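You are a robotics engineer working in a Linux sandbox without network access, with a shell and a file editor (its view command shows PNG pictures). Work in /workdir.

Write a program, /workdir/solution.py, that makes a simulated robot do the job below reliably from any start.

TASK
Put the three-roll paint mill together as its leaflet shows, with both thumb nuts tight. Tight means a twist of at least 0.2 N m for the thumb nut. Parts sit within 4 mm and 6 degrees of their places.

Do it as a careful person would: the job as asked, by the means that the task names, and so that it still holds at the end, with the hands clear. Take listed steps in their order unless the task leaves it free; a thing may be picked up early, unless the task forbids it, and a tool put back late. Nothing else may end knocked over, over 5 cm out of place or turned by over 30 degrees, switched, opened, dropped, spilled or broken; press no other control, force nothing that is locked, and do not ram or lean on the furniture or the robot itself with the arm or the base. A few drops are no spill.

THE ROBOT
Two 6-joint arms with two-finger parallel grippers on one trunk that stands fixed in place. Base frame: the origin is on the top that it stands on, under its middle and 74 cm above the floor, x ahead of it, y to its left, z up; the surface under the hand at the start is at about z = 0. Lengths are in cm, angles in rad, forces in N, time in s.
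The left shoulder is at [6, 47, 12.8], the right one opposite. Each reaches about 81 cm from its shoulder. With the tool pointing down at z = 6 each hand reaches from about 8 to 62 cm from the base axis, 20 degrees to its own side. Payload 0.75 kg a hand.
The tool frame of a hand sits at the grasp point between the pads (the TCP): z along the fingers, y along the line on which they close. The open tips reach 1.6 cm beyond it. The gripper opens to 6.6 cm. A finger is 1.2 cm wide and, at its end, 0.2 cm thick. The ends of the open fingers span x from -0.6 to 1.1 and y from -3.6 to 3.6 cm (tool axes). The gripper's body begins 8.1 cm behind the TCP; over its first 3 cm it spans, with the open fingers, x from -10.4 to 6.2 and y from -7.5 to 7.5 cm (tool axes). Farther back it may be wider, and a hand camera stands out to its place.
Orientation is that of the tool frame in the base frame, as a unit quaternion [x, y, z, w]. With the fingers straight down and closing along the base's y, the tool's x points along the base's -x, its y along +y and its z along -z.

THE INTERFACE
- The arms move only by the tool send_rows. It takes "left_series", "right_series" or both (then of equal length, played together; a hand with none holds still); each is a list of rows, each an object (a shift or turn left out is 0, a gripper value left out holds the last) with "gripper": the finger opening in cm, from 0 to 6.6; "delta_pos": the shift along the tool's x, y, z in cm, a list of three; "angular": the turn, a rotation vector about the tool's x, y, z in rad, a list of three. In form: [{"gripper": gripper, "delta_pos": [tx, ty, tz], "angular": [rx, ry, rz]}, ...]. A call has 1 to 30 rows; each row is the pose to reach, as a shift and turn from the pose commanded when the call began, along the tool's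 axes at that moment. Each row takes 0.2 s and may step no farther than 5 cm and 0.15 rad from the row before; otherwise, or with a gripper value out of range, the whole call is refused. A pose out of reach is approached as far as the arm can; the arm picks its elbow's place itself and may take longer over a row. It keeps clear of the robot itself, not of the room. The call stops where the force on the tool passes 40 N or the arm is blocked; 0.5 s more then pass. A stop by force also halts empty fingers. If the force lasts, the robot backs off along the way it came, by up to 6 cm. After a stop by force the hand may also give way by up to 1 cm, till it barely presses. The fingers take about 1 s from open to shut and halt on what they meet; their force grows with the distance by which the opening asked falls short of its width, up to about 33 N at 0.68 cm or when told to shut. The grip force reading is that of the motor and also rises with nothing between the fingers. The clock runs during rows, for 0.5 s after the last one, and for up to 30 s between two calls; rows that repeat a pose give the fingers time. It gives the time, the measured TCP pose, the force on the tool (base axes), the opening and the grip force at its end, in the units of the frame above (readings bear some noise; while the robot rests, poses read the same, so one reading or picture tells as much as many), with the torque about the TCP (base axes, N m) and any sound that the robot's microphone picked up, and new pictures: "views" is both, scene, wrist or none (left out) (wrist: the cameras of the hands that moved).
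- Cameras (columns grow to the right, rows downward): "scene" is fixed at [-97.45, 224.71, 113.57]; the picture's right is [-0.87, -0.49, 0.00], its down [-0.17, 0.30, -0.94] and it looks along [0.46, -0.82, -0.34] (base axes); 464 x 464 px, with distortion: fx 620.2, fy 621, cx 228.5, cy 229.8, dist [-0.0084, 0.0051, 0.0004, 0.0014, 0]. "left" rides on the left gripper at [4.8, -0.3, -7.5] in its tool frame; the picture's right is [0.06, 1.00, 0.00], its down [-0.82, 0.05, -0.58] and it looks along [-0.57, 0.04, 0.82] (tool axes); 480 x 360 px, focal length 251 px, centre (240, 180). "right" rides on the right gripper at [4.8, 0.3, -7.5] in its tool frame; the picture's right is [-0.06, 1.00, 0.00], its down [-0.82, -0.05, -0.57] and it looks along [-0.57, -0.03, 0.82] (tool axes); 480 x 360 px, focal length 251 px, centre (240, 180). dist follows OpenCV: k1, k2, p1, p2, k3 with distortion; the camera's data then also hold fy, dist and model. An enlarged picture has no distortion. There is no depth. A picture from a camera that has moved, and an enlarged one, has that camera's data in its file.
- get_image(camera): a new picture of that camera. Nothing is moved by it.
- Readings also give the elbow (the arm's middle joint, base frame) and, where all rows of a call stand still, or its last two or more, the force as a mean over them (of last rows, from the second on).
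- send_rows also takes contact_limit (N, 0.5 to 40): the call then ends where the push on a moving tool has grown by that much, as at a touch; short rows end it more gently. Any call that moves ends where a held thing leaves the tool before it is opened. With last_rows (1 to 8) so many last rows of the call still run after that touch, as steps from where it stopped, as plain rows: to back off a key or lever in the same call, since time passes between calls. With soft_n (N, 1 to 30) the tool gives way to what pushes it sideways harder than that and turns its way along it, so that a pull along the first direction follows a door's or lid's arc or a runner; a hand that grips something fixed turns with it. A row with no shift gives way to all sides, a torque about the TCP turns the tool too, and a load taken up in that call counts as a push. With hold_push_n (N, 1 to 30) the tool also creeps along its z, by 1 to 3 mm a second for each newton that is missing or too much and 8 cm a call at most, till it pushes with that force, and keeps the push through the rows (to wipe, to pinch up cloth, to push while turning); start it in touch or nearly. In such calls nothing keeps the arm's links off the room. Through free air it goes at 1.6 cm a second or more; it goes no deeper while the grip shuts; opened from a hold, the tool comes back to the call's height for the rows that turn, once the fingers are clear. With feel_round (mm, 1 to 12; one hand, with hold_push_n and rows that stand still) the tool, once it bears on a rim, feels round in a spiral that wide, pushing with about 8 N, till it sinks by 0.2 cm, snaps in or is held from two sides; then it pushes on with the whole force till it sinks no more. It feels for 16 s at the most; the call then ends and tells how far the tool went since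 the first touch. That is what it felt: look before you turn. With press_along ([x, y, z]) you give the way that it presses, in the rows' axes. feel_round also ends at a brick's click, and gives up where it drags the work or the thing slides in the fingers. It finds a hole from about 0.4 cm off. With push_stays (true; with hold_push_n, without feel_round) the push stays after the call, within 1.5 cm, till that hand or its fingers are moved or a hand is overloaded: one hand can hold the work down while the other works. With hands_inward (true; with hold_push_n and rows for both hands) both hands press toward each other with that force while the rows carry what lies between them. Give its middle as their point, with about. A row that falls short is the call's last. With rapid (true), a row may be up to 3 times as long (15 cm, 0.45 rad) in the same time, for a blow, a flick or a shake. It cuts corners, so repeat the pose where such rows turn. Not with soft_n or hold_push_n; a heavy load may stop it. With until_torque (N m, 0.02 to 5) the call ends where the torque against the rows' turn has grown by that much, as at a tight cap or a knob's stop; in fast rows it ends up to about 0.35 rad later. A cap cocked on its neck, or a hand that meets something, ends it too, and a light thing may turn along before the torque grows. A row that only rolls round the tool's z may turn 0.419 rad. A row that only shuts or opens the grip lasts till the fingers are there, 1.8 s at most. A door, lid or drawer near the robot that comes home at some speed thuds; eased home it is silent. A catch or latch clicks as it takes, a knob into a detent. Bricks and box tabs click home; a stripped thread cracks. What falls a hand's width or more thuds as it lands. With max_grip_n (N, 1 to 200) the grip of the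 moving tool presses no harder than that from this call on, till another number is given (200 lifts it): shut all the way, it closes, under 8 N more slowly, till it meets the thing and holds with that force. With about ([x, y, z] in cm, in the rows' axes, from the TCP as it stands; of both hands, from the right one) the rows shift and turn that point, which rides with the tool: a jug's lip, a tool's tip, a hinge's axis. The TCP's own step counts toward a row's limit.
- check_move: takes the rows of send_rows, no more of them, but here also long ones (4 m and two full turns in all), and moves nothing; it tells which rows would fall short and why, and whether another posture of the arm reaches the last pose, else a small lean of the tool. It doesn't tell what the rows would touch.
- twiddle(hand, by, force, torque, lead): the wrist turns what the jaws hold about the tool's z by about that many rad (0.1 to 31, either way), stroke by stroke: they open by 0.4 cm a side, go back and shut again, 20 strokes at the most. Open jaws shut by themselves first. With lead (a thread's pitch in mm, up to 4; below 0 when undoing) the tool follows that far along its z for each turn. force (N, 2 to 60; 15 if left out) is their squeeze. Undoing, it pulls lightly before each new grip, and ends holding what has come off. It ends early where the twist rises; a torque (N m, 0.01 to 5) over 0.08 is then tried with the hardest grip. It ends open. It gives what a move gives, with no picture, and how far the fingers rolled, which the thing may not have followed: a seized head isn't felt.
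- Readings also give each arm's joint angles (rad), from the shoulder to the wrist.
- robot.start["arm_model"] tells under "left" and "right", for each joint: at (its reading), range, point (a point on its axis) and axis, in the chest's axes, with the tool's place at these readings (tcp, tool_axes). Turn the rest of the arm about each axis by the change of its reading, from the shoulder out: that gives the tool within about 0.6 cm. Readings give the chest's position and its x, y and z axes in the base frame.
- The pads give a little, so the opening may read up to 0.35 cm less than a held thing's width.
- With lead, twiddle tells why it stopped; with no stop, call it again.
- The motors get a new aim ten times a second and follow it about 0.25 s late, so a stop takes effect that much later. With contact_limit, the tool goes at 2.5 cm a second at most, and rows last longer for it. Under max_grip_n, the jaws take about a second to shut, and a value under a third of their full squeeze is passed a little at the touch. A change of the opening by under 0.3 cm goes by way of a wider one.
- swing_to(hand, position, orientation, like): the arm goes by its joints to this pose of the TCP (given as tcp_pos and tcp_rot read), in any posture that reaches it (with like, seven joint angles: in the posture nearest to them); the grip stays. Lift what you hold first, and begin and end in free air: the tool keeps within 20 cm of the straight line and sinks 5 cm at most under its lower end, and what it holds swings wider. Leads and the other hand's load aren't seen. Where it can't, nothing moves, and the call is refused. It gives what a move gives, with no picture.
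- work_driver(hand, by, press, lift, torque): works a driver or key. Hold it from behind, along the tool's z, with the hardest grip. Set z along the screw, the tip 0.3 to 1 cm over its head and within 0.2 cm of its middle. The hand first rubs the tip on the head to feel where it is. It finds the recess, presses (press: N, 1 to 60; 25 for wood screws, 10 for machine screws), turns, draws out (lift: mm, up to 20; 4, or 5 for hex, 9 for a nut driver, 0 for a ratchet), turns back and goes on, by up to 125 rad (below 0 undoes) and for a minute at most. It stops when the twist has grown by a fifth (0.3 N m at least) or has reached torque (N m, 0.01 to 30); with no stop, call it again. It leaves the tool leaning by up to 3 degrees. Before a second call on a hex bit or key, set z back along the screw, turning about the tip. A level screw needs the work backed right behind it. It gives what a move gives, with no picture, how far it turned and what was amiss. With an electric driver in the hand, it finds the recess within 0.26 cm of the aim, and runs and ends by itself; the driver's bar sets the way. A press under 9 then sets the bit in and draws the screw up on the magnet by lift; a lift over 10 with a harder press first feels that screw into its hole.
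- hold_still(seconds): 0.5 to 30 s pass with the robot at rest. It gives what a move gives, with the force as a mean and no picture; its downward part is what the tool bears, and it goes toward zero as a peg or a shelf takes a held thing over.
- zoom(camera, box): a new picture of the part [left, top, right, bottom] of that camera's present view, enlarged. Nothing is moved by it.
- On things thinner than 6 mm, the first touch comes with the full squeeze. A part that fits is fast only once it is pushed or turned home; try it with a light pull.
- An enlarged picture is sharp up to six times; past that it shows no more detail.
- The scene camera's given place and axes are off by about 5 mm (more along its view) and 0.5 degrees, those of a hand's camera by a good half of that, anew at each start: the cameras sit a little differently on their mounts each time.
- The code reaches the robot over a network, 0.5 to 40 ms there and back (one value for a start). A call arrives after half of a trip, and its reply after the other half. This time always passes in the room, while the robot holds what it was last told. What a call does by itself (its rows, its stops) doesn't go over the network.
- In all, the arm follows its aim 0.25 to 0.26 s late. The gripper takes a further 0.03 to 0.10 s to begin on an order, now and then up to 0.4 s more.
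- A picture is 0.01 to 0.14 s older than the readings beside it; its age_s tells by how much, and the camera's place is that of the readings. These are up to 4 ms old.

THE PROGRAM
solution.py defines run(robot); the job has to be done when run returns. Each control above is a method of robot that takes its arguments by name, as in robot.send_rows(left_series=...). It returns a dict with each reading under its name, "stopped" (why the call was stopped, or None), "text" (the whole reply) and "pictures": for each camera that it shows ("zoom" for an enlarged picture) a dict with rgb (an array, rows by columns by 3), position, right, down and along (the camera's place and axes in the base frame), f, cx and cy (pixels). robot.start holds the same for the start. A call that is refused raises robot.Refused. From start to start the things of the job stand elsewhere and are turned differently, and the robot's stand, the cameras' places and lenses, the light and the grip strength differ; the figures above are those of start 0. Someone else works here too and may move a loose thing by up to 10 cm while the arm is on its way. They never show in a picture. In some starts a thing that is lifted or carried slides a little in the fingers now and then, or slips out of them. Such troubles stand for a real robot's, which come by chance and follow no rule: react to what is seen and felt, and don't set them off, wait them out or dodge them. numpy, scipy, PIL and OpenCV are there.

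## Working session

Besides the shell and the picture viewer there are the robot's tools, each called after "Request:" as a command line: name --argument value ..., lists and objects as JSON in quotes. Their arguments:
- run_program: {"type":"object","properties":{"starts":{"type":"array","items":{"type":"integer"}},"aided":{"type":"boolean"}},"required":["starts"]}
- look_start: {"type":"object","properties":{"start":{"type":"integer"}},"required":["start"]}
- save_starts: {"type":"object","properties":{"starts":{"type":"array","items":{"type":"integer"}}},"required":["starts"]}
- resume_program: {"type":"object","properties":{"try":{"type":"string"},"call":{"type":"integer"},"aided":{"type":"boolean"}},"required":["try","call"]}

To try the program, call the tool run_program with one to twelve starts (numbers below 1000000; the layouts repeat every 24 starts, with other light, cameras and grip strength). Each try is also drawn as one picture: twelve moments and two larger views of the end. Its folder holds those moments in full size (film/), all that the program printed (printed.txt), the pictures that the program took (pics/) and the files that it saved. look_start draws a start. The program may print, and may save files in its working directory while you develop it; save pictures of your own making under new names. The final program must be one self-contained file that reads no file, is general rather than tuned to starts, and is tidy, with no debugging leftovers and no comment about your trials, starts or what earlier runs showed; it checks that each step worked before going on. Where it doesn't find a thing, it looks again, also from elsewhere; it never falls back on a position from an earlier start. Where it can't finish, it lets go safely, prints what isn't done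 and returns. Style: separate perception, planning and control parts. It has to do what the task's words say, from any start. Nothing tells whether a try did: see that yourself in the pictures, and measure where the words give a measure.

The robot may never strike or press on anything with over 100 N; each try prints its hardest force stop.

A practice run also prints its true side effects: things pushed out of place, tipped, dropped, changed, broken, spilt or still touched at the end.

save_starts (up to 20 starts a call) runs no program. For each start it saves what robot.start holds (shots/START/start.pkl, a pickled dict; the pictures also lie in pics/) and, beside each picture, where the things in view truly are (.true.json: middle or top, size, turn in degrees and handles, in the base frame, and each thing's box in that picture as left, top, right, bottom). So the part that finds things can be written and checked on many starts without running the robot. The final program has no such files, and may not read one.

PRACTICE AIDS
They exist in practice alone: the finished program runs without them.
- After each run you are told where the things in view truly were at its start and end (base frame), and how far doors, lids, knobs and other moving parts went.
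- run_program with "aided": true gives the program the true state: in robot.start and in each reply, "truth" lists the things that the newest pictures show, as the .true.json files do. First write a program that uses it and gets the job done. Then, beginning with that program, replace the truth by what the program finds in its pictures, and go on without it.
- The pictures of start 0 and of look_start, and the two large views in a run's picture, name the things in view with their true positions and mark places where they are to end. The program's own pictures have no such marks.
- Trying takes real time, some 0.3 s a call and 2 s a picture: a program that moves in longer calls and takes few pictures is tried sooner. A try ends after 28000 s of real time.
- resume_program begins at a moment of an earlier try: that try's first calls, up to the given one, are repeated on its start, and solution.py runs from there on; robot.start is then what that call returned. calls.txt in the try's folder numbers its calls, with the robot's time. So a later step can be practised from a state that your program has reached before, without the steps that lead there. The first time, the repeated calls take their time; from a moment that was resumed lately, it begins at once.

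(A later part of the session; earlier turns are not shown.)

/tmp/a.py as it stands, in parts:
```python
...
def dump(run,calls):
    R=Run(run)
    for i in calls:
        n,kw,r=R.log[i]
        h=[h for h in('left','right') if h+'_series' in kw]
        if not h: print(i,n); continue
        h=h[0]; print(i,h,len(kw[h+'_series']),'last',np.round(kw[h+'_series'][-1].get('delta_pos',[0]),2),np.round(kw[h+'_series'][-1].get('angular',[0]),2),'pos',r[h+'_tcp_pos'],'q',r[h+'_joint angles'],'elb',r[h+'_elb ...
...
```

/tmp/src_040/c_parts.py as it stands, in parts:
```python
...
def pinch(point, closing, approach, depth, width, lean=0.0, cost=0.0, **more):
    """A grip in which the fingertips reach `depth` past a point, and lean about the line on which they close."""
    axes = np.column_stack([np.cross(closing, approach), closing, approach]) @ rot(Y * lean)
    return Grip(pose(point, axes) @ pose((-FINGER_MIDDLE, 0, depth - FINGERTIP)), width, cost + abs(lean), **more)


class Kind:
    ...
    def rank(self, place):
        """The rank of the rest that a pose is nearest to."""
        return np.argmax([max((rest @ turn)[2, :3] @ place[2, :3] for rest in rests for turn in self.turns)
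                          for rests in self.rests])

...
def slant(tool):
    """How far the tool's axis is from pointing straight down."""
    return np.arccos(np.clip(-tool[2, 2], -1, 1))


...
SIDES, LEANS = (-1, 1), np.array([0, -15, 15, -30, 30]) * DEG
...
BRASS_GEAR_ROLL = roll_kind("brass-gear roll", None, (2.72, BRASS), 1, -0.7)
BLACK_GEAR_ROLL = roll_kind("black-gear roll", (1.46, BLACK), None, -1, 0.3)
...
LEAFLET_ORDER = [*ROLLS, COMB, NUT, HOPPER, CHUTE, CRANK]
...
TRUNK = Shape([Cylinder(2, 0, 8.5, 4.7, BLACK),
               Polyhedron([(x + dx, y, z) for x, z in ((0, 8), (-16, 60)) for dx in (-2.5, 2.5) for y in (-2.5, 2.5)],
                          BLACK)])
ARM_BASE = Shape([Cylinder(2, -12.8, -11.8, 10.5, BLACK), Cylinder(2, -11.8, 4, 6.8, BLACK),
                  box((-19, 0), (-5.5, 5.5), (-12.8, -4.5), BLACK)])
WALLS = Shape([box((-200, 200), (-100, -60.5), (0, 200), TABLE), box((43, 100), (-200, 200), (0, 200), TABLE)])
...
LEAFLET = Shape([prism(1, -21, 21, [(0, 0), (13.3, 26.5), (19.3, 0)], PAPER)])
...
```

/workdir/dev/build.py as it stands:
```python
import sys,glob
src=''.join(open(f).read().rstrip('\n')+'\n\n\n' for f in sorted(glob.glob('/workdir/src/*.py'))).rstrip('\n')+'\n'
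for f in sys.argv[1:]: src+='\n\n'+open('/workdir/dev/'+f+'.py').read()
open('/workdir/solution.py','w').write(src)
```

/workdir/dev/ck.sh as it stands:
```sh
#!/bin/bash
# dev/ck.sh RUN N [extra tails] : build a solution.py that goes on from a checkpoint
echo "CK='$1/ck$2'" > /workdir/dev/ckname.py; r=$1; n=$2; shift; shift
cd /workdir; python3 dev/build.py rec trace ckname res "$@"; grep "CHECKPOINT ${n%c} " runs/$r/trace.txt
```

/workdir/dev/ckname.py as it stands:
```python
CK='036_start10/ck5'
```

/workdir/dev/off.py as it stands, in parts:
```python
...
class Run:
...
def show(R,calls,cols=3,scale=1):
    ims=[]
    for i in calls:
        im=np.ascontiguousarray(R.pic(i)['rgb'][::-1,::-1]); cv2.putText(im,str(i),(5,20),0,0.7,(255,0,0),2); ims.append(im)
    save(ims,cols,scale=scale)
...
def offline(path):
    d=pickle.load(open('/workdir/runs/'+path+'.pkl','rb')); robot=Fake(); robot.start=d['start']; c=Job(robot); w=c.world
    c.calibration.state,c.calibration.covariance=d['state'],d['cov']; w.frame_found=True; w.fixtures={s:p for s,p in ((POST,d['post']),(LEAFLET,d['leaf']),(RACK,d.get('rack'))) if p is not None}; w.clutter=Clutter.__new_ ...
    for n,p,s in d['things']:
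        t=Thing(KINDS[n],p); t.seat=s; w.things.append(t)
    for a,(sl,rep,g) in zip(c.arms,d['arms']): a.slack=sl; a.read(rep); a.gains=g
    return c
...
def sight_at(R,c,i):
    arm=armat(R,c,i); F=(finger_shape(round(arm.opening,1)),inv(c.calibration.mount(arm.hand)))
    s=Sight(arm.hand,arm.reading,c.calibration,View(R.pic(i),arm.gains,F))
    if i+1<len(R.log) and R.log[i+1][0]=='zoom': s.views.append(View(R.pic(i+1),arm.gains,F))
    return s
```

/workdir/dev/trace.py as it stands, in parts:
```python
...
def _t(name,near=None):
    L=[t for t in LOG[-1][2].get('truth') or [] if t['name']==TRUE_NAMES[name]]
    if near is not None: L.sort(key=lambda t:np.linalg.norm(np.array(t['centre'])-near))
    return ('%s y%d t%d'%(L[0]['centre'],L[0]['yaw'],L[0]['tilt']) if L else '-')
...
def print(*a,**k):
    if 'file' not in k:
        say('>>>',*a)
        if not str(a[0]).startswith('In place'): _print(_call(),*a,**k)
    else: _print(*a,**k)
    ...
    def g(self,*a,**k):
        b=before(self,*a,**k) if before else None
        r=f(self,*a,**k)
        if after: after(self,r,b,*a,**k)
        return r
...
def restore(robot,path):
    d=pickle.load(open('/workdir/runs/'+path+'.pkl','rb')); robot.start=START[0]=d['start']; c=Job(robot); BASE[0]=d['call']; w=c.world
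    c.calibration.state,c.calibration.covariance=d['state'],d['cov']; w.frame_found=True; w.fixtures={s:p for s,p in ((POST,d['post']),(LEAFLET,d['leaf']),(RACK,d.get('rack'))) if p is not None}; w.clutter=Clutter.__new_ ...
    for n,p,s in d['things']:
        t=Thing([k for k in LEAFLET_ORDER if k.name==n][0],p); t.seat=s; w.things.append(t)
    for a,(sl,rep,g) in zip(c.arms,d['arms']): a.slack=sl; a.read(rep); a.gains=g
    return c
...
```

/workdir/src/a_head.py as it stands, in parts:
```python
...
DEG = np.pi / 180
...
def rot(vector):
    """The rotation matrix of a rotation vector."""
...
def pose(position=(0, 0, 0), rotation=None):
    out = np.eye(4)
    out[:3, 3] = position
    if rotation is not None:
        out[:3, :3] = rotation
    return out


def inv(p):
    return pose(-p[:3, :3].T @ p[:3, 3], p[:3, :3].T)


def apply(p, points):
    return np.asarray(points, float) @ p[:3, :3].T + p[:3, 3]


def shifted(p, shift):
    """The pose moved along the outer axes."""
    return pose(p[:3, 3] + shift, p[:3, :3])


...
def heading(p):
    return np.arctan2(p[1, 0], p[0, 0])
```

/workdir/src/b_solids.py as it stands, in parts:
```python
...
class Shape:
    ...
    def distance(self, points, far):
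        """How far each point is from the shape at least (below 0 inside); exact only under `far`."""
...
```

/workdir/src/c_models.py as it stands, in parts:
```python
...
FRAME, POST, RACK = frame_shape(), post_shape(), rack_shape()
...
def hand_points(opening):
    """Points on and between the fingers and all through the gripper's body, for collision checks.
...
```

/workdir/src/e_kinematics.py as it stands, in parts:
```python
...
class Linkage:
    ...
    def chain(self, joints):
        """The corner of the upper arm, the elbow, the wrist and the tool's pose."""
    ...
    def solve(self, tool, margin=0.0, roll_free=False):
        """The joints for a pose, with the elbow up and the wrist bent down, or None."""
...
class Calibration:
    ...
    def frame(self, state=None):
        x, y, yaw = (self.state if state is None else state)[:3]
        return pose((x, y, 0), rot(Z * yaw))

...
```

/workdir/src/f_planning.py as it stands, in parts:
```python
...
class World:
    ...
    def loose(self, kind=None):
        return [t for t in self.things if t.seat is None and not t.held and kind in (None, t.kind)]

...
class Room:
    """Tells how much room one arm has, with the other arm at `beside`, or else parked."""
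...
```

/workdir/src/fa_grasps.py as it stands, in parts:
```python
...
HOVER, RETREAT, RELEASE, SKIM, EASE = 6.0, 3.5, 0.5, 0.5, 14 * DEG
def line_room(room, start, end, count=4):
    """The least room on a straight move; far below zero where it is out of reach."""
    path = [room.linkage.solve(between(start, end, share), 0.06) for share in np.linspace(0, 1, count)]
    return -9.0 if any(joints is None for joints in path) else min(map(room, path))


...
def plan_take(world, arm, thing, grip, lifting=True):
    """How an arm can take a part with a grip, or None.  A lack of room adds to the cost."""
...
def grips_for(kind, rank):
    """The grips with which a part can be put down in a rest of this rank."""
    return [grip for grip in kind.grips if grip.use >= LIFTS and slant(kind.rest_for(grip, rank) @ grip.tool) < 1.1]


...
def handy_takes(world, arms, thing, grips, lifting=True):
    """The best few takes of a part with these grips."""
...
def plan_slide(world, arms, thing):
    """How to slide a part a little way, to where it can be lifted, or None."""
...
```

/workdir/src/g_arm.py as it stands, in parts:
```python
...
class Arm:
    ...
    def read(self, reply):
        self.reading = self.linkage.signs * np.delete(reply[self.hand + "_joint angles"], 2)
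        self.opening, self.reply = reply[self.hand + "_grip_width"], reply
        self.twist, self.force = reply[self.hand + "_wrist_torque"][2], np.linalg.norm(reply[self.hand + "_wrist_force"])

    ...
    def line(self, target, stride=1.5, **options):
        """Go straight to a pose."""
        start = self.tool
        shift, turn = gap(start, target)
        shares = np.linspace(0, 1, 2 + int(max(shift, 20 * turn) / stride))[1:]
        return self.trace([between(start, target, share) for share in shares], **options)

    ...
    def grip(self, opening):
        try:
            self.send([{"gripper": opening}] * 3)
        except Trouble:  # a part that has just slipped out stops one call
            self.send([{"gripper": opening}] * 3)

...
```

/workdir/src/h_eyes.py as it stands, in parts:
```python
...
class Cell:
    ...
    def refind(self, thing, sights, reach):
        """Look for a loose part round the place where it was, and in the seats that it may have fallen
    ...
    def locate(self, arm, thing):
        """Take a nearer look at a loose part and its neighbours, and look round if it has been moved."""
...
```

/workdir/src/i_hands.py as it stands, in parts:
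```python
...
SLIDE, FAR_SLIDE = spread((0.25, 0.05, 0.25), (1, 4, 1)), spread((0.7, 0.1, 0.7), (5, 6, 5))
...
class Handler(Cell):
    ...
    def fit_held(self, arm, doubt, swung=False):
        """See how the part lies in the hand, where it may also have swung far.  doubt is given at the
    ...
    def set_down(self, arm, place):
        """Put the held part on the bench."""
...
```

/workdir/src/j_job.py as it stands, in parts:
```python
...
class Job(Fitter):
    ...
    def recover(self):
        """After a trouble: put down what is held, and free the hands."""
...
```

```bash
cd /workdir && cat dev/off.py dev/why.py; ls runs | grep -E "start3$"; for d in runs/*_start3; do echo $d; grep -E "TAKE|SET DOWN|Trouble|refind" $d/trace.txt 2>/dev/null | head -6 | cut -c1-200; done; cat src/f_planning.py
```

```text
import glob,pickle,json,sys,os,time
for _f in sorted(glob.glob('/workdir/src/*.py'))+['/workdir/dev/rec.py']: exec(compile(open(_f).read(),_f,'exec'))
from PIL import Image
class Run:
    def __init__(s,name):
        s.dir=f"/workdir/runs/{name}"; s.log,s.notes=pickle.load(open(s.dir+'/log.pkl','rb'))
        s.files=sorted(glob.glob(s.dir+'/pics/*.png'),key=lambda f:int(os.path.basename(f).split('_')[0]))
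        s.files=s.files[len(s.log[0][2]['pictures']):]
        s.index={}; k=0
        for i,(n,kw,r) in enumerate(s.log):
            if i==0: continue
            for c in sorted(r['pictures']): s.index[i,c]=s.files[k] if k<len(s.files) else None; k+=1
    def pic(s,i):
        c,p=list(s.log[i][2]['pictures'].items())[0]; return dict(p,rgb=np.array(Image.open(s.index[i,c]).convert('RGB')))
    def reply(s,i):
        r=dict(s.log[i][2]); r['pictures']={c:dict(p,rgb=np.array(Image.open(s.index[i,c] if i else f'{s.dir}/pics/000_{c}.png').convert('RGB'))) for c,p in r['pictures'].items()}; return r
    def truth(s,i,name): return [(t['centre'],t['yaw'],t['tilt']) for t in s.log[i][2].get('truth') or [] if name in t['name']]
def draw(view,items,others=(),scale=1,rot180=True):
    im=np.clip(view.raw,0,255).astype(np.uint8)
    if scale!=1: im=cv2.resize(im,None,fx=scale,fy=scale,interpolation=cv2.INTER_CUBIC)
    for k,(shape,place) in enumerate(items):
        e=Edges(shape,place,view,list(others)+[x for j,x in enumerate(items) if j!=k])
        if not len(e): continue
        e.search(3)
        ok=((e.quality>0.3)&(np.abs(e.offsets)<1.3)).any(1)
        for p,o in zip(e.pixels,ok):
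            cv2.circle(im,tuple(int(round(v)) for v in ((p+0.5)*scale-0.5)*8),8,(0,255,0) if o else (255,0,0),-1,cv2.LINE_AA,3)
    return np.ascontiguousarray(im[::-1,::-1]) if rot180 else im
def save(ims,cols,out='/tmp/m0.png',scale=1):
    h=max(i.shape[0] for i in ims); w=max(i.shape[1] for i in ims); rows=(len(ims)+cols-1)//cols
    M=np.zeros((rows*h,cols*w,3),np.uint8)
    for k,i in enumerate(ims): M[k//cols*h:k//cols*h+i.shape[0],k%cols*w:k%cols*w+i.shape[1]]=i
    if scale!=1: M=cv2.resize(M,None,fx=scale,fy=scale,interpolation=cv2.INTER_AREA)
    Image.fromarray(M).save(out)
def show(R,calls,cols=3,scale=1):
    ims=[]
    for i in calls:
        im=np.ascontiguousarray(R.pic(i)['rgb'][::-1,::-1]); cv2.putText(im,str(i),(5,20),0,0.7,(255,0,0),2); ims.append(im)
    save(ims,cols,scale=scale)
KINDS={k.name:k for k in LEAFLET_ORDER}
class Fake: Refused=KeyError
def offline(path):
    d=pickle.load(open('/workdir/runs/'+path+'.pkl','rb')); robot=Fake(); robot.start=d['start']; c=Job(robot); w=c.world
    c.calibration.state,c.calibration.covariance=d['state'],d['cov']; w.frame_found=True; w.fixtures={s:p for s,p in ((POST,d['post']),(LEAFLET,d['leaf']),(RACK,d.get('rack'))) if p is not None}; w.clutter=Clutter.__new__(Clutter); w.clutter.__dict__=d['clutter']
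    for n,p,s in d['things']:
        t=Thing(KINDS[n],p); t.seat=s; w.things.append(t)
    for a,(sl,rep,g) in zip(c.arms,d['arms']): a.slack=sl; a.read(rep); a.gains=g
    return c
def armat(R,c,i):
    hand=R.log[i][1]['camera']; arm=c.left if hand=='left' else c.right
    while hand+'_joint angles' not in R.log[i][2]: i-=1
    arm.read(R.log[i][2]); return arm
def fits(R,calls,tags=None,cols=3,base=0,scale=1):
    ims=[]; shapes={k.name:k.shape for k in LEAFLET_ORDER}; shapes.update(frame=FRAME,post=POST,rack=RACK)
    for c in calls:
        for i,t,n in R.notes:
            if t=='fit' and i+base==c and (tags is None or n['tag2'] in tags):
                v=View(R.pic(n['call']),n['gains'],(finger_shape(round(n['opening'],1)),inv(n['mount'])))
                im=draw(v,[(shapes[n['shape']],n['place'])],[(shapes[a],p) for a,p in n['others']],scale=scale); cv2.putText(im,'%d %s'%(c,n['tag2']),(5,20),0,0.7,(255,255,0),2); ims.append(im)
    save(ims,cols)
def sight_at(R,c,i):
    arm=armat(R,c,i); F=(finger_shape(round(arm.opening,1)),inv(c.calibration.mount(arm.hand)))
    s=Sight(arm.hand,arm.reading,c.calibration,View(R.pic(i),arm.gains,F))
    if i+1<len(R.log) and R.log[i+1][0]=='zoom': s.views.append(View(R.pic(i+1),arm.gains,F))
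    return s
exec(open('/workdir/dev/plan_all.py').read())
def why(c,arm,th,g,op=None):
    w=c.world; tool=th.place@g.tool; q=arm.linkage.solve(tool,0.06)
    if q is None: return 'reach'
    room=Room(w,arm,op or g.width+0.9,without=[th]); corner,elbow,wrist,t=arm.linkage.chain(q)
    P=apply(t,room.points); L=room.link_points(arm.linkage,corner,elbow,wrist)
    names={k.shape:k.name for k in LEAFLET_ORDER}; names.update({FRAME:'frame',LEAFLET:'leaf',WALLS:'wall',POST:'post',TRUNK:'trunk',ARM_BASE:'base'})
    d=[(round(s.distance(apply(i,P),4).min(),2),names[s],room.points[s.distance(apply(i,P),4).argmin()].round(1).tolist()) for s,i,_ in room.obstacles]+[(round((s.distance(apply(i,L),9)-room.LINK_RADII).min(),2),'L'+names[s],0) for s,i,_ in room.obstacles]+[(round(w.clutter.distance(P).min(),2),'clutter',0)]
    return min(d)
if __name__=='__main__':
    c,w,T=surveyed('4')
    print(w.leaflet[:3,3],w.calibration.state[:3])
    for k in LEAFLET_ORDER[:5]:
        for th,seat in zip(w.loose(k),k.seats): th.seat=seat
    th=w.loose(HOPPER)[0]; print(th.place[:3,3],heading(th.place)/DEG)
    for arm in c.arms:
        for g in HOPPER.grips: print(arm.hand,round(g.cost,2),why(c,arm,th,g))
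008_start3
024_start3
025_start3
034_start3
036_start3
runs/008_start3
runs/024_start3
runs/025_start3
runs/034_start3
72   refind black-gear roll False m0.00 [32.75 -4.99  3.12] y166 moved 0.0 true [32.9, -5.2, 3.2] y166 t0
75   refind black-gear roll True m0.20 [32.81 -4.97  3.19] y166 moved 0.1 true [32.9, -5.2, 3.2] y166 t0
75 TAKE black-gear roll right slant 17 at [ 0.   -5.82 -0.48] open 2.1 cost 0.5 out [[0.0, 0.0, 0.5]]
109   refind black-gear roll True m0.19 [30.73 -4.49  3.09] y-178 moved 0.7 true [30.7, -5.0, 3.2] y-179 t6
109 TAKE black-gear roll right slant 1 at [0.   7.13 0.7 ] open 1.69 cost 0.9 out [[0.0, 0.0, 14.0]]
126  SET DOWN [ 10.   -12.55   2.  ]
runs/036_start3
72   refind black-gear roll False m0.00 [32.86 -4.95  3.07] y166 moved 0.0 true [32.9, -5.2, 3.2] y166 t0
75   refind black-gear roll True m0.20 [32.9  -4.89  3.23] y166 moved 0.2 true [32.9, -5.2, 3.2] y166 t0
75 TAKE black-gear roll right slant 17 at [ 0.   -5.82 -0.48] open 2.1 cost 1.2 out [[0.0, 0.0, 0.5]]
107   refind black-gear roll True m0.21 [30.94 -4.92  3.  ] y-179 moved 0.8 true [30.9, -5.4, 3.2] y-180 t6
107 >>> Trouble: no hand can get at the black-gear roll
115   refind black-gear roll True m0.19 [31.   -4.93  3.11] y-179 moved 0.1 true [30.9, -5.4, 3.2] y-180 t6
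# ======================================================================================
# Planning: what stands where, and ways round it
# ======================================================================================


class Thing:
    """A part: loose at `place`, in the mill at `seat` (in the mill's axes), or in a hand.  Once it has
    been handled, it may lie in any of its rests."""

    def __init__(self, kind, place, handled=False):
        self.kind, self.place, self.seat, self.held, self.handled = kind, place, None, False, handled

    @property
    def centre(self):
        return apply(self.place, self.kind.shape.centre)


class World:
    """What is known of the bench."""

    def __init__(self, calibration):
        self.calibration, self.things = calibration, []
        self.frame_found, self.fixtures, self.clutter, self.tries = False, {}, None, []
        self.robot = [(TRUNK, pose())] + [(ARM_BASE, pose(k.shoulder)) for k in calibration.linkages.values()]

    def place_of(self, thing):
        return thing.place if thing.seat is None else self.calibration.frame() @ thing.seat

    def grounded(self, kind, place):
        """A part's pose, raised if it would be sunk in the bench or in the frame's foot."""
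        points = apply(inv(self.calibration.frame()) @ place, kind.points)
        foot = FRAME.solids[0].corners
        over_foot = ((points > foot.min(0) + 0.5) & (points < foot.max(0) - 0.5))[:, :2].all(1)
        return shifted(place, max(0, (over_foot * foot[:, 2].max() - points[:, 2]).max()) * Z)

    def tried(self, arm, tool):
        """How often an arm has tried to take or put a part with its tool about there."""
        return sum(other is arm and np.less(gap(tool, place), (2.0, 0.3)).all() for other, place in self.tries)

    def loose(self, kind=None):
        return [t for t in self.things if t.seat is None and not t.held and kind in (None, t.kind)]

    def seated_at(self, seat):
        return next((t for t in self.things if t.seat is not None and gap(t.seat, seat)[0] < 0.5), None)

    def scene(self, without=()):
        """The shapes and poses of all known things that are not in a hand."""
        scene = [(t.kind.shape, self.place_of(t)) for t in self.things if not t.held and t not in without]
        fixed = [(FRAME, self.calibration.frame())] * self.frame_found + list(self.fixtures.items())
        return scene + [(shape, place) for shape, place in fixed if shape not in without] + self.robot

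    def obstacles(self, without=()):
        """The scene and the walls.  Till the leaflet is found, all of the bench's rear is avoided."""
        rear = [] if LEAFLET in self.fixtures else [(LEAFLET, pose((46, y, 0))) for y in (-21, 21)]
        return self.scene(without) + rear + [(WALLS, self.calibration.frame())] * self.frame_found


class Room:
    """Tells how much room one arm has, with the other arm at `beside`, or else parked."""

    LINK_RADII = np.array([4.0, 4.0, 4.5, 6.0] + [4.0] * 8)
    FOOT_GUARD = 13.0  # the robot lets no hand come nearer than this to the foot of an arm
    FAR = 4.0

    def __init__(self, world, arm, opening=None, load=None, without=(), beside=None, berth=0.0):
        """load is the points of a held part, in the tool's axes; berth is added round the gripper's body."""
        self.linkage, self.clutter = arm.linkage, world.clutter
        self.obstacles = [(shape, inv(place), apply(place, shape.centre)) for shape, place in world.obstacles(without)]
        self.hand = hand_points(round(arm.opening if opening is None else opening, 1))
        self.points = self.hand if load is None else np.vstack([self.hand, load])
        self.radii = berth * (self.points[:, 2] < -7)
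        self.feet = np.array([[*one.linkage.shoulder[:2], 2.0] for one in (arm, arm.other)])
        _, _, wrist, tool = chain = arm.other.linkage.chain(arm.other.parking if beside is None else beside)
        self.other = np.vstack([self.link_points(arm.other.linkage, *chain[:3]),
                                apply(tool, HAND_BODY.corners), np.linspace(wrist, tool[:3, 3], 5)])

    @staticmethod
    def link_points(linkage, corner, elbow, wrist):
        return np.vstack([np.linspace(linkage.shoulder, corner, 7)[3:], np.linspace(elbow, wrist, 8)])

    def __call__(self, joints):
        corner, elbow, wrist, tool = self.linkage.chain(joints)
        links, carried = self.link_points(self.linkage, corner, elbow, wrist), apply(tool, self.points)
        room = min(cdist(carried, links[:4]).min() - self.LINK_RADII[0],
                   cdist(carried[:len(self.hand)], self.feet).min() - self.FOOT_GUARD)
        return min(room, self.around(np.vstack([carried, links]), np.r_[self.radii, self.LINK_RADII]))

    def of_hand(self, tool):
        return self.around(apply(tool, self.points), self.radii)

    def around(self, points, radius):
        """The room round some balls."""
        room = min(self.FAR, points[:, 2].min(), (cdist(points, self.other).min(1) - radius).min() - self.LINK_RADII[0])
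        for shape, inward, centre in self.obstacles:
            near = np.flatnonzero(((points - centre) ** 2).sum(1) < (shape.radius + radius + room) ** 2)
            if len(near):
                distance = shape.distance(apply(inward, points[near]), radius[near] + room)
                room = min(room, (distance - radius[near]).min())
        return room if self.clutter is None else min(room, (self.clutter.distance(points) - radius).min())


JOINT_REACH = np.array([55, 55, 45, 20, 20, 12])


def joint_distance(a, b):
    """About how far a point of the arm moves at most between two joint vectors."""
    return np.linalg.norm((b - a) * JOINT_REACH, axis=-1)


def joint_line(a, b, stride):
    """Joint vectors from a (left out) to b, a stride apart at most."""
    return np.linspace(a, b, 1 + max(1, int(np.ceil(joint_distance(a, b) / stride))))[1:]


def grow_trees(start, goal, allowed, draws):
    """A path of allowed joint vectors, from two trees that grow toward the draws and each other, or None."""
    def grow(tree, aim, most):
        path = min(tree, key=lambda path: joint_distance(path[-1], aim))
        for joints in joint_line(path[-1], aim, 1.5)[:most]:
            if not allowed(joints):
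                break
            path = path + [joints]
        tree.append(path)
        return path

    trees = [[start]], [[goal]]
    for turn, draw in enumerate(draws):
        first = grow(trees[turn % 2], draw, 10)
        second = grow(trees[1 - turn % 2], first[-1], None)
        if joint_distance(first[-1], second[-1]) < 1e-6:
            return second + first[::-1] if turn % 2 else first + second[::-1]
    return None


def plan_route(room, start, goal):
    """Waypoints from start to goal in joint space, with as wide a berth as can be found, or None."""
    ends, random = [(q, room(q) - 0.2) for q in (start, goal)], np.random.default_rng(0)

    def allowed(joints):
        needed = min([margin] + [least + 0.12 * margin * joint_distance(joints, end) for end, least in ends])
        return room(joints) > needed

    def draws(count):
        yield goal
        for scatter in np.linspace(0.15, 0.9, count):
            joints = start + random.uniform(-0.1, 1.1) * (goal - start)
            joints += scatter * random.normal(size=6) * [0.5, 0.5, 0.7, 0.3, 0.7, 0.5]
            if joints[4] > 0 and room.linkage.solve(room.linkage.tool(joints), 0.05) is not None:
                yield joints

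    for margin, count in ((2.0, 200), (1.0, 300), (0.4, 600)):
        path, route = grow_trees(start, goal, allowed, draws(count)), [start]
        while path:
            k = next((k for k in range(len(path) - 1, 0, -3) if all(map(allowed, joint_line(route[-1], path[k], 1.5)))), 0)
            route, path = route + [path[k]], path[k + 1:]
        if len(route) > 1:
            return route[1:]
    return None


SIGHT_LINE = unit([-0.3, 0, 1])


def plan_viewpoint(room, mount, point, distance, spin=0.0, lean=0.0):
    """Joints from which the hand's camera has a point above the fingertips in its picture.

    The tool is to lean outward from the shoulder and spin about its own axis about as much as asked."""
    away = point - room.linkage.shoulder
    outward, choices = np.arctan2(away[1], away[0]), []
    for tilt, toward, turn, scale in itertools.product((0, -0.3, 0.3, 0.55, 0.8), (0, -0.9, 0.9),
                                                       np.arange(-2.4, 2.5, 0.4), (1, 1.25)):
        axes = rot(Z * (outward + toward)) @ rot(-Y * tilt) @ rot(Z * (turn - toward)) @ DOWN
        cost = abs(turn - spin) + 3 * abs(tilt - lean) + abs(toward) + 5 * (scale - 1)
        choices.append((cost, pose(point - axes @ (mount[:3, 3] + scale * distance * SIGHT_LINE), axes)))
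    for _, tool in sorted(choices, key=lambda choice: choice[0]):
        joints = room.linkage.solve(tool, 0.1)
        if joints is not None and room(joints) > 3.0:
            return joints
    return None
```

```bash
cd /workdir && cat > /tmp/a1.py <<'E'
exec(open('/workdir/dev/off.py').read())
R=Run('045_start27'); show(R,[68,70,71,72],cols=2)
for i in range(66,75): print(i,R.log[i][0],list(R.log[i][2]['pictures']))
c=offline('045_start27/ck0c'); w=c.world; th=w.loose(BLACK_GEAR_ROLL)[0]
F=c.calibration.frame(); print('frame',F[:3,3],heading(F)/DEG); L=inv(F)@th.place; print('local',L[:3,3],heading(L)/DEG,L[:3,1])
t=time.time(); tk=handy_takes(w,c.arms,th,th.kind.grips,False); print(time.time()-t,[(x.arm.hand,round(x.cost,2),x.opening,x.grip.use,apply(x.grip.tool,(0.4,0,1.6)).round(1)) for x in tk])
t=time.time(); print(plan_slide(w,c.arms,th),time.time()-t)
E
python3 /tmp/a1.py
```

```text
Traceback (most recent call last):
  File "/tmp/a1.py", line 2, in <module>
    R=Run('045_start27'); show(R,[68,70,71,72],cols=2)
                          ~~~~^^^^^^^^^^^^^^^^^^^^^^^^
  File "<string>", line 38, in show
  File "<string>", line 14, in pic
IndexError: list index out of range
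```

```bash
cd /workdir && sed -i 's/; show(R,\[68,70,71,72\],cols=2)//' /tmp/a1.py && echo "show(R,[i for i in range(68,74) if R.log[i][2]['pictures']],cols=2)" >> /tmp/a1.py && python3 /tmp/a1.py
```

```text
66 send_rows []
67 get_image ['right']
68 send_rows []
69 get_image ['right']
70 zoom ['zoom']
71 send_rows []
72 get_image ['right']
73 zoom ['zoom']
74 send_rows []
frame [33.24 -3.71  0.  ] 0.508715868826527
local [-0.98 -1.07  3.1 ] -104.27409179924669 [ 0.97 -0.25  0.02]
0.3568074703216553 [('right', np.float64(0.95), 2.1, 0, array([ 0. , -5.8, -0.5])), ('left', np.float64(0.95), 2.1, 0, array([ 0. , -5.8, -0.5])), ('left', np.float64(1.19), 3.2, 0, array([ 0. , -5.8, -0.5])), ('right', np.float64(1.19), 3.2, 0, array([ 0. , -5.8, -0.5])), ('left', np.float64(1.36), 2.1, 0, array([-0.1, -5.8, -0.5])), ('right', np.float64(1.36), 2.1, 0, array([-0.1, -5.8, -0.5])), ('left', np.float64(1.64), 3.2, 0, array([-0.1, -5.8, -0.5])), ('right', np.float64(1.64), 3.2, 0, array([-0.1, -5.8, -0.5]))]
<__main__.Transfer object at 0x7f56ccf56cf0> 12.64094614982605
```

View /tmp/m0.png

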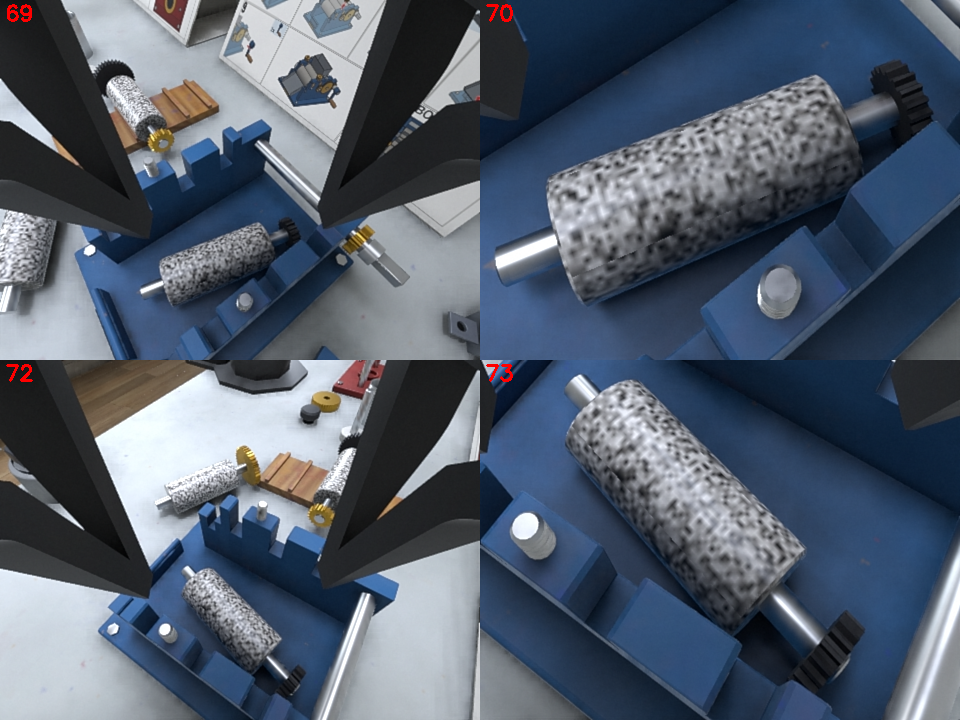

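```bash
cd /workdir && nproc && cat > /tmp/a2.py <<'E'
exec(open('/workdir/dev/off.py').read())
import multiprocessing as mp
c=offline('045_start27/ck0c'); w=c.world; th=w.loose(BLACK_GEAR_ROLL)[0]; P0=th.place.copy(); F=c.calibration.frame()
def job(k):
    r=np.random.default_rng(k)
    d=np.r_[r.normal(size=2)*0.12,r.uniform(-0.1,0.12)]; y=r.normal()*1.0*DEG
    th.place=shifted(pose(P0[:3,3],rot(Z*y)@P0[:3,:3]),d); t=time.time()
    tk=handy_takes(w,c.arms,th,th.kind.grips,False)
    s=plan_slide(w,c.arms,th)
    L=inv(F)@s.place if s else None
    return k,d.round(2),round(y/DEG,1),len(tk),None if s is None else (L[:3,3].round(1),round(heading(L)/DEG)),round(time.time()-t)
with mp.Pool(4) as p:
    for r in p.map(job,range(16)): print(r)
E
OMP_NUM_THREADS=1 python3 /tmp/a2.py
```

```text
2
(0, array([ 0.02, -0.02, -0.09]), 0.1, 8, (array([-3. , -1.2,  3. ]), -89), 25)
(1, array([ 0.04,  0.1 , -0.07]), -1.3, 8, (array([-3. , -1.1,  3. ]), -91), 25)
(2, array([ 0.02, -0.06,  0.08]), -2.4, 8, (array([-3. , -1.3,  3.2]), -92), 28)
(3, array([ 0.24, -0.31,  0.08]), -0.6, 6, (array([-3.2,  1. ,  3.2]), -90), 24)
(4, array([-0.08, -0.02,  0.11]), 0.7, 8, (array([-3.1, -1.2,  3.2]), -89), 27)
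(5, array([-0.1 , -0.16,  0.01]), 0.4, 6, (array([-3.1, -1.3,  3.1]), -89), 25)
(6, array([ 0.13,  0.21, -0.02]), -0.1, 8, (array([-3.3,  1.5,  3.1]), -89), 25)
(7, array([0.  , 0.04, 0.07]), -0.9, 8, (array([-3. , -1.2,  3.2]), -90), 28)
(8, array([-0.21, -0.16, -0.03]), -0.4, 6, (array([-3.2, -1.3,  3.1]), -90), 26)
(9, array([-0.1 ,  0.03,  0.03]), 0.7, 8, (array([-3.1, -1.2,  3.1]), -89), 29)
(10, array([-0.13, -0.09,  0.08]), 0.3, 6, (array([-3.1, -1.3,  3.2]), -89), 25)
(11, array([0.  , 0.16, 0.03]), -0.5, 8, (array([-3. , -1. ,  3.1]), -90), 28)
(12, array([-0.  ,  0.13, -0.06]), 0.7, 8, (array([-3. , -1.1,  3. ]), -89), 29)
(13, array([ 0.22, -0.37,  0.08]), 0.1, 6, (array([-3.2,  0.9,  3.2]), -89), 27)
(14, array([ 0.08, -0.12,  0.05]), -2.9, 6, (array([-2.9, -1.3,  3.1]), -92), 27)
(15, array([-0.17, -0.11,  0.03]), -0.5, 6, (array([-3.2, -1.3,  3.1]), -90), 24)
```

```bash
cd /workdir && cat > /tmp/a3.py <<'E'
exec(open('/workdir/dev/off.py').read())
R=Run('045_start27')
c=offline('045_start27/ck0c'); w=c.world; th=w.loose(BLACK_GEAR_ROLL)[0]; F=c.calibration.frame(); print(th.centre,th.place.round(3))
S=[sight_at(R,c,i) for i in (69,72)]
print(c.refind(th,S,16),th.centre,th.place.round(3))
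tk=handy_takes(w,c.arms,th,th.kind.grips,False); print([(x.arm.hand,round(x.cost,2),x.opening,x.grip.use,apply(x.grip.tool,(0.4,0,1.6)).round(1)) for x in tk])
print(plan_slide(w,c.arms,th))
pickle.dump(th.place,open('/tmp/p27.pkl','wb'))
E
OMP_NUM_THREADS=1 python3 /tmp/a3.py
```

```text
[32.81 -4.92  3.11] [[-0.24  0.97 -0.02 32.27]
 [-0.97 -0.24  0.01 -4.79]
 [-0.    0.02  1.    3.1 ]
 [ 0.    0.    0.    1.  ]]
True [32.76 -4.94  3.02] [[-0.24  0.97  0.   32.23]
 [-0.97 -0.24 -0.   -4.81]
 [ 0.   -0.01  1.    3.02]
 [ 0.    0.    0.    1.  ]]
[('left', np.float64(0.85), 2.1, 0, array([ 0. , -5.8, -0.5])), ('right', np.float64(0.85), 2.1, 0, array([ 0. , -5.8, -0.5])), ('right', np.float64(1.26), 3.2, 0, array([ 0. , -5.8, -0.5])), ('left', np.float64(1.26), 3.2, 0, array([ 0. , -5.8, -0.5])), ('left', np.float64(1.34), 2.1, 0, array([-0.1, -5.8, -0.5])), ('right', np.float64(1.34), 2.1, 0, array([-0.1, -5.8, -0.5]))]
None
```

```bash
cd /workdir && cat > /tmp/a4.py <<'E'
exec(open('/workdir/dev/off.py').read())
c=offline('045_start27/ck0c'); world=w=c.world; arms=c.arms; thing=th=w.loose(BLACK_GEAR_ROLL)[0]; F=c.calibration.frame()
names={k.shape:k.name for k in LEAFLET_ORDER}; names.update({FRAME:'frame',LEAFLET:'leaf',WALLS:'wall',POST:'post',TRUNK:'trunk',ARM_BASE:'base',RACK:'rack'})
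def why(arm,g,op=None):
    tool=th.place@g.tool; q=arm.linkage.solve(tool,0.06)
    if q is None: return 'reach'
    room=Room(w,arm,op or g.width+0.9,without=[th]); corner,elbow,wrist,t=arm.linkage.chain(q)
    P=apply(t,room.points)
    return min([(round(float(s.distance(apply(i,P),4).min()),2),names[s],room.points[s.distance(apply(i,P),4).argmin()].round(1).tolist()) for s,i,_ in room.obstacles])
for P in (th.place,pickle.load(open('/tmp/p27.pkl','rb'))):
    th.place=P
    takes, before, middle = handy_takes(world, arms, thing, thing.kind.grips, False), thing.place, pose(thing.centre)
    rooms = [Room(world, take.arm, take.opening, apply(inv(take.grip.tool), thing.kind.points), [thing]) for take in takes]
    lifts=grips_for(thing.kind, thing.kind.rank(before))
    for length, way, yaw in itertools.product((2, 3.5,5), np.arange(8) * np.pi / 4, LEANS):
        place = shifted(middle @ pose(rotation=rot(Z * yaw)) @ inv(middle) @ before, length * rot(Z * way)[:, 0])
        for take, room in zip(takes, rooms):
            start, end = (shifted(one, 2 * SKIM * Z) @ take.grip.tool for one in (before, place))
            if line_room(room, start, end, 6) > min(0.2, line_room(room, start, start, 1) - 0.1) and line_room(room, end, end, 1) > 0.3:
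                thing.place = place
                T=handy_takes(world, arms, thing, lifts); L=inv(F)@place
                print(length,round(way/DEG),round(yaw/DEG),L[:3,3].round(1),round(heading(L)/DEG),[(round(t.cost,2),apply(t.grip.tool,(0.4,0,1.6)).round(1).tolist(),np.array(t.way_out).round(1).tolist()) for t in T[:1]])
                thing.place = before
                break
    print()
E
OMP_NUM_THREADS=1 python3 /tmp/a4.py
```

```text
2 0 0 [ 1.  -1.1  3.1] -104 []
2 45 15 [0.4 0.2 3.1] -89 []
2 90 15 [-1.   0.8  3.1] -89 []
2 90 30 [-1.   0.6  3.1] -74 []
2 135 0 [-2.4  0.4  3.1] -104 [(np.float64(5.21), [-0.2, -2.6, -0.7], [[0.0, 0.0, 8.0]])]
2 135 15 [-2.4  0.2  3.1] -89 []
2 135 30 [-2.4  0.1  3.1] -74 []
2 180 0 [-3.  -1.   3.1] -104 []
2 180 15 [-3.  -1.2  3.1] -89 [(np.float64(2.52), [-1.2, 7.1, -0.4], [[0.0, 0.0, 11.0]])]
3.5 45 15 [1.5 1.2 3.1] -89 []
3.5 90 15 [-1.   2.3  3.1] -89 []

2 0 0 [ 1.  -1.1  3. ] -104 []
2 45 15 [0.4 0.2 3. ] -89 []
2 90 15 [-1.   0.8  3. ] -89 []
2 135 0 [-2.4  0.3  3. ] -104 [(np.float64(5.41), [-0.2, -2.6, -0.7], [[0.0, 0.0, 8.0]])]
2 135 15 [-2.4  0.2  3. ] -89 [(np.float64(4.55), [0.0, -2.6, -0.7], [[0.0, 0.0, 8.0]])]
2 135 30 [-2.4  0.1  3. ] -74 []
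2 180 0 [-3.  -1.1  3. ] -104 []
2 180 15 [-3.  -1.2  3. ] -89 []
3.5 45 15 [1.5 1.2 3. ] -89 []
3.5 90 15 [-1.   2.3  3. ] -89 []
```

```bash
cd /workdir && cat > /tmp/a5.py <<'E'
exec(open('/workdir/dev/off.py').read())
import multiprocessing as mp
c=offline('045_start27/ck0c'); world=w=c.world; arms=c.arms; thing=th=w.loose(BLACK_GEAR_ROLL)[0]; F=c.calibration.frame()
lifts=grips_for(th.kind,0)
def job(a):
    x,y,yaw=a; th.place=F@pose((x,y,3.0),rot(Z*yaw*DEG))
    own=FRAME.distance(apply(inv(F)@shifted(th.place,Z),th.kind.points),3).min()
    T=handy_takes(w,arms,th,lifts)
    if own<0.1: return '   #   '
    if not T: return '   .   '
    g=apply(T[0].grip.tool,(0.4,0,1.6)); return '%4.1f%s%2d'%(T[0].cost,'G' if g[1]>6 else 'B' if abs(g[1])<1.5 else 'E',slant(th.place@T[0].grip.tool)/DEG)
xs=[-3.6,-3.3,-3.0,-2.7,-2.4,-2,-1.5,-1]; ys=[-2,-1.2,-0.6,-0.3,0,0.3,0.6,1.2]
with mp.Pool(2) as p:
  for yaw in (-90,-100):
    print(yaw,ys)
    for x in xs: print('%5.1f'%x,*p.map(job,[(x,y,yaw) for y in ys]))
E
OMP_NUM_THREADS=1 python3 /tmp/a5.py; grep -h -A3 -E "TAKE black" runs/0{37,38,39,40,41}_start{3,10,15}/trace.txt 2>/dev/null | grep -E "TAKE|held" | cut -c1-170 | head -20; grep -h "TAKE.*roll" runs/04*/trace.txt | grep -E "2\.[5-9][0-9]* " | cut -c1-150 | head
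```

```text
-90 [-2, -1.2, -0.6, -0.3, 0, 0.3, 0.6, 1.2]
 -3.6    #       #       #       #       #       #       #       #   
 -3.3  2.5G 0  2.5G 0  2.5G 0  2.7G 0  2.5G 0  2.5G 0  2.5G 0  2.5G 0
 -3.0    .       .       .       .       .       .       .       .   
 -2.7    .       .       .       .       .       .       .       .   
 -2.4    .       .       .       .       .       .       .       .   
 -2.0    .       .       .       .       .       .       .       .   
 -1.5    .       .       .       .       .       .       .       .   
 -1.0    .       .       .       .       .       .       .       .   
-100 [-2, -1.2, -0.6, -0.3, 0, 0.3, 0.6, 1.2]
 -3.6    #     2.6G 0  2.6G 0  2.6G 0  2.6G 0  2.6G 0  2.6G 0  2.1G 0
 -3.3    #       .       .     3.8G14  3.3G14  2.7G 0  2.7G 0  2.5G 0
 -3.0    #       .     4.1E 0  4.3G14  4.3G14  4.3G14  3.4G14  3.4G14
 -2.7    #       .       .       .       .       .       .       .   
 -2.4    #       .       .       .       .       .       .       .   
 -2.0    #       .       .       .       .       .       .       .   
 -1.5    #       .       .       .       .       .       .       .   
 -1.0    #       .       .       .       .       .       .       .   
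71 TAKE black-gear roll right slant 0 at [-1.2   7.13 -0.4 ] open 1.69 cost 2.4 out [[-1.5, -0.3, 0.3], [-1.5, -0.3, 13.0]]
94    held s0.80 n174 d[ 0.14  0.   -0.03] [ 1.2 -1.1 -0.4] w 0.78 [32.3  -2.75 15.41] y11 true [33.0, -2.9, 15.5] y12 t7
235 TAKE black-gear roll right slant 0 at [ 0.   0.3 -0.7] open 6.0 cost 0.0 out [[0.0, 0.0, 5.0]]
252    held s0.71 n149 d[-0.01  0.16 -0.15] [ 1.9 -0.  -0.3] w 3.96 [  7.86 -22.3    6.49] y-91 true [8.4, -22.1, 6.8] y-91 t5
70 TAKE black-gear roll left slant 2 at [-1.2   7.13 -0.4 ] open 1.69 cost 2.2 out [[0.0, 0.0, 14.0]]
94    held s0.81 n145 d[ 0.07  0.03 -0.14] [0.8 0.3 0.2] w 0.76 [32.53 -4.2  16.53] y-28 true [32.4, -4.3, 16.4] y-29 t7
241 TAKE black-gear roll right slant 0 at [ 0.   0.3 -0.7] open 6.0 cost 0.0 out [[0.0, 0.0, 5.0]]
263    held s0.66 n132 d[ 0.01  0.18 -0.17] [0.2 0.  0. ] w 3.92 [12.1   0.1   6.52] y90 true [12.0, 0.0, 6.4] y90 t6
```

```bash
cd /workdir && cat > dev/x_end.py <<'E'
@recorded
def run(robot):
    c=restore(robot,CK); th=c.world.loose(BRASS_GEAR_ROLL)[0]
    for y,lean in ((1.3,30),(2.1,0),(2.8,30),(2.8,0),(3.5,30)):
        try:
            c.locate(c.left,th)
            T=[t for side in SIDES for sl in SIDES for t in [plan_take(c.world,c.left,th,pinch(Y*y,X*side,-Z,0.7,4.0,sl*lean*DEG))] if t and (t.grip.tool[1,2]*y<=1e-6)]
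            t=min(T,key=lambda t:t.cost); place=th.place.copy()
            c.take(th,t); arm=t.arm
            p=arm.tool@arm.in_hand; print('offset',y+0.7,'lean',lean,'pitch',np.degrees(np.arcsin(p[2,1])).round(1),_t(th.kind.name))
            a=arm.tool; arm.line(shifted(a,(4,0,4))); arm.line(a); c.fit_held(arm,SLIDE,swung=True)
            p=arm.tool@arm.in_hand; print('   after moving: pitch',np.degrees(np.arcsin(p[2,1])).round(1),_t(th.kind.name))
            c.set_down(arm,place)
        except Trouble as e:
            print('T',e); c.recover()
E
sh dev/ck.sh 045_start27 0c x_end
```

```text
67 CHECKPOINT 0 call 67
```

Request:
resume_program --try "045_start27" --call 67 --aided true

```text
start 27: the program ran to its end; ended at 361 s after 192 calls; force stops 0; side effects: rm feed roll is still touched; picture: runs/046_start27/film.png
truly, at the start (base frame, cm): two-gear roll middle [34.9, 17.5, 3.4], turned -90.0 degrees; brass-gear roll middle [19.6, 8.4, 2.3], turned 63.0 degrees; black-gear roll middle [32.9, -5.2, 3.2], turned 166.0 degrees; bearing comb middle [35.6, -20.7, 1.9], turned 9.0 degrees; bearing comb middle [15.9, -27.7, 1.9], turned 70.0 degrees; steel hopper middle [49.0, -26.3, 2.0], turned 120.0 degrees; steel apron chute middle [48.2, -45.5, 0.9], turned -119.0 degrees; roll mill crank middle [33.4, -34.0, 5.1], turned 90.0 degrees; thumb nut middle [17.6, -7.4, 0.8], turned 0.0 degrees; steel barrel middle [33.4, 40.5, 3.1], turned -90.0 degrees; leaflet middle [59.7, 53.0, 13.3], turned -90.0 degrees; piston middle [32.4, 32.5, 4.1], turned -90.0 degrees; brass screw cap middle [24.4, 41.0, 0.8], turned 90.0 degrees; tube socket middle [40.9, 72.0, 2.1], turned -90.0 degrees; brass nozzle middle [23.9, 69.2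, 2.9], turned -90.0 degrees; yoke middle [33.4, 72.8, 1.6], turned -90.0 degrees
truly, at the end (base frame, cm): two-gear roll middle [34.9, 17.5, 3.4], turned -90.0 degrees; brass-gear roll middle [9.6, 3.1, 7.9], turned -60.0 degrees; black-gear roll middle [32.9, -5.2, 3.2], turned 166.0 degrees; bearing comb middle [35.6, -20.7, 1.9], turned 9.0 degrees; bearing comb middle [15.9, -27.7, 1.9], turned 70.0 degrees; steel hopper middle [49.0, -26.3, 2.0], turned 120.0 degrees; steel apron chute middle [48.2, -45.5, 0.9], turned -119.0 degrees; roll mill crank middle [33.4, -34.0, 5.1], turned 90.0 degrees; thumb nut middle [17.6, -7.4, 0.8], turned 0.0 degrees; piston middle [32.4, 32.5, 4.1], turned -90.0 degrees; brass screw cap middle [24.4, 41.0, 0.8], turned 90.0 degrees; steel barrel middle [33.4, 40.5, 3.1], turned -90.0 degrees
90 offset 2.0 lean 30 pitch 10.6 [19.4, 8.6, 6.1] y62 t12
93    after moving: pitch 12.1 [19.5, 8.5, 6.3] y62 t13
131 offset 2.8 lean 0 pitch -2.4 [19.0, 8.8, 6.6] y63 t7
134    after moving: pitch 0.3 [19.0, 8.4, 6.9] y63 t7
167 offset 3.5 lean 30 pitch -12.5 [18.9, 8.3, 5.3] y64 t25
170    after moving: pitch -12.1 [19.2, 7.9, 5.7] y63 t30
209 offset 3.5 lean 0 pitch 22.0 [18.7, 8.5, 5.2] y64 t23
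212    after moving: pitch 25.5 [18.7, 8.2, 5.3] y64 t26
252 offset 4.2 lean 30 pitch 21.8 [18.5, 8.3, 4.9] y64 t22
255    after moving: pitch 24.7 [18.8, 8.1, 5.2] y63 t25
255 T the left hand has no room there
259 *options)
           ~~~~~~~~~~^^^^^^^^^^^^^^^^^^^^^^^^^^^^^^^^^^^^^^^^^^^^^^^^^^^^^^^^^^^^^^^^
  File "solution.py", line 2474, in g
    r=f(self,*a,**k)
  File "solution.py", line 1714, in trace
    raise Trouble("a move leads out of the %s arm's reach" % self.hand)
<run_path>.Trouble: a move leads out of the left arm's reach

259 cpu 16
```

```bash
cd /workdir && cat > /tmp/a6.py <<'E'
exec(open('/workdir/dev/off.py').read())
import multiprocessing as mp
c=offline('045_start27/ck0c'); world=w=c.world; arms=c.arms; thing=th=w.loose(BLACK_GEAR_ROLL)[0]; F=c.calibration.frame()
def own(y,lean,depth,op,place):
    g=pinch(Y*y,X,-Z,depth,4.0,lean*DEG); t=inv(F)@place@g.tool; P=hand_points(op)
    return min(FRAME.distance(apply(t@pose(-Z*b),P),3).min() for b in (0,1,2,3,4.5))
for x in (-3.2,-2.5,-1.5):
  place=F@pose((x,0,3.0),rot(Z*-90*DEG))
  print('origin',x,'gear at',apply(inv(F)@place,(0,7,0)).round(1))
  for y in (0.3,-0.8,-1.5,-2.1,-2.8):
    for depth in (0.7,0.35):
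      out=[]
      for lean in (0,15,28,38,46):
        s=1 if (inv(F)@place@pinch(Y*y,X,-Z,depth,4.0,lean*DEG).tool)[0,2]>0 else -1
        ops=[op for op in np.arange(4.0,6.7,0.1).round(1) if own(y,s*lean,depth,op,place)>0]
        out.append(max(ops) if ops else 0)
      print('  y',y,'depth',depth,*out)
E
OMP_NUM_THREADS=1 python3 /tmp/a6.py
```

```text
origin -3.2 gear at [3.8 0.  3. ]
  y 0.3 depth 0.7 0 4.2 4.2 4.2 4.2
  y 0.3 depth 0.35 4.2 4.2 4.2 4.2 4.2
  y -0.8 depth 0.7 4.2 4.2 4.6 4.2 4.2
  y -0.8 depth 0.35 4.2 4.2 4.6 4.2 4.6
  y -1.5 depth 0.7 0 4.6 4.2 4.6 4.6
  y -1.5 depth 0.35 4.2 4.6 4.2 4.6 4.6
  y -2.1 depth 0.7 4.2 4.6 4.2 4.6 4.6
  y -2.1 depth 0.35 4.2 4.6 4.6 4.6 4.6
  y -2.8 depth 0.7 4.2 4.2 4.6 4.6 5.1
  y -2.8 depth 0.35 4.2 4.2 5.5 5.9 5.5
origin -2.5 gear at [4.5 0.  3. ]
  y 0.3 depth 0.7 4.2 4.2 4.2 4.2 4.2
  y 0.3 depth 0.35 4.2 4.2 4.2 4.2 4.2
  y -0.8 depth 0.7 0 4.2 4.2 4.2 4.2
  y -0.8 depth 0.35 4.2 4.2 4.6 4.2 4.2
  y -1.5 depth 0.7 4.2 4.2 4.6 4.2 4.2
  y -1.5 depth 0.35 4.2 4.2 4.6 4.2 4.6
  y -2.1 depth 0.7 4.2 4.6 4.2 4.6 4.2
  y -2.1 depth 0.35 4.2 4.6 4.2 4.6 4.6
  y -2.8 depth 0.7 4.2 4.6 4.2 4.6 4.6
  y -2.8 depth 0.35 4.2 4.6 4.6 4.6 4.6
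origin -1.5 gear at [5.5 0.  3. ]
  y 0.3 depth 0.7 0 0 4.2 4.2 4.2
  y 0.3 depth 0.35 4.2 4.2 4.2 4.2 4.2
  y -0.8 depth 0.7 4.2 4.2 4.2 4.2 4.2
  y -0.8 depth 0.35 4.2 4.2 4.2 4.2 4.2
  y -1.5 depth 0.7 0 4.2 4.2 4.2 4.2
  y -1.5 depth 0.35 4.2 4.2 4.2 4.2 4.2
  y -2.1 depth 0.7 4.2 4.2 4.2 4.2 4.2
  y -2.1 depth 0.35 4.2 4.2 4.6 4.2 4.6
  y -2.8 depth 0.7 4.2 4.2 4.2 4.2 4.2
  y -2.8 depth 0.35 4.2 4.2 4.2 4.6 4.6
```

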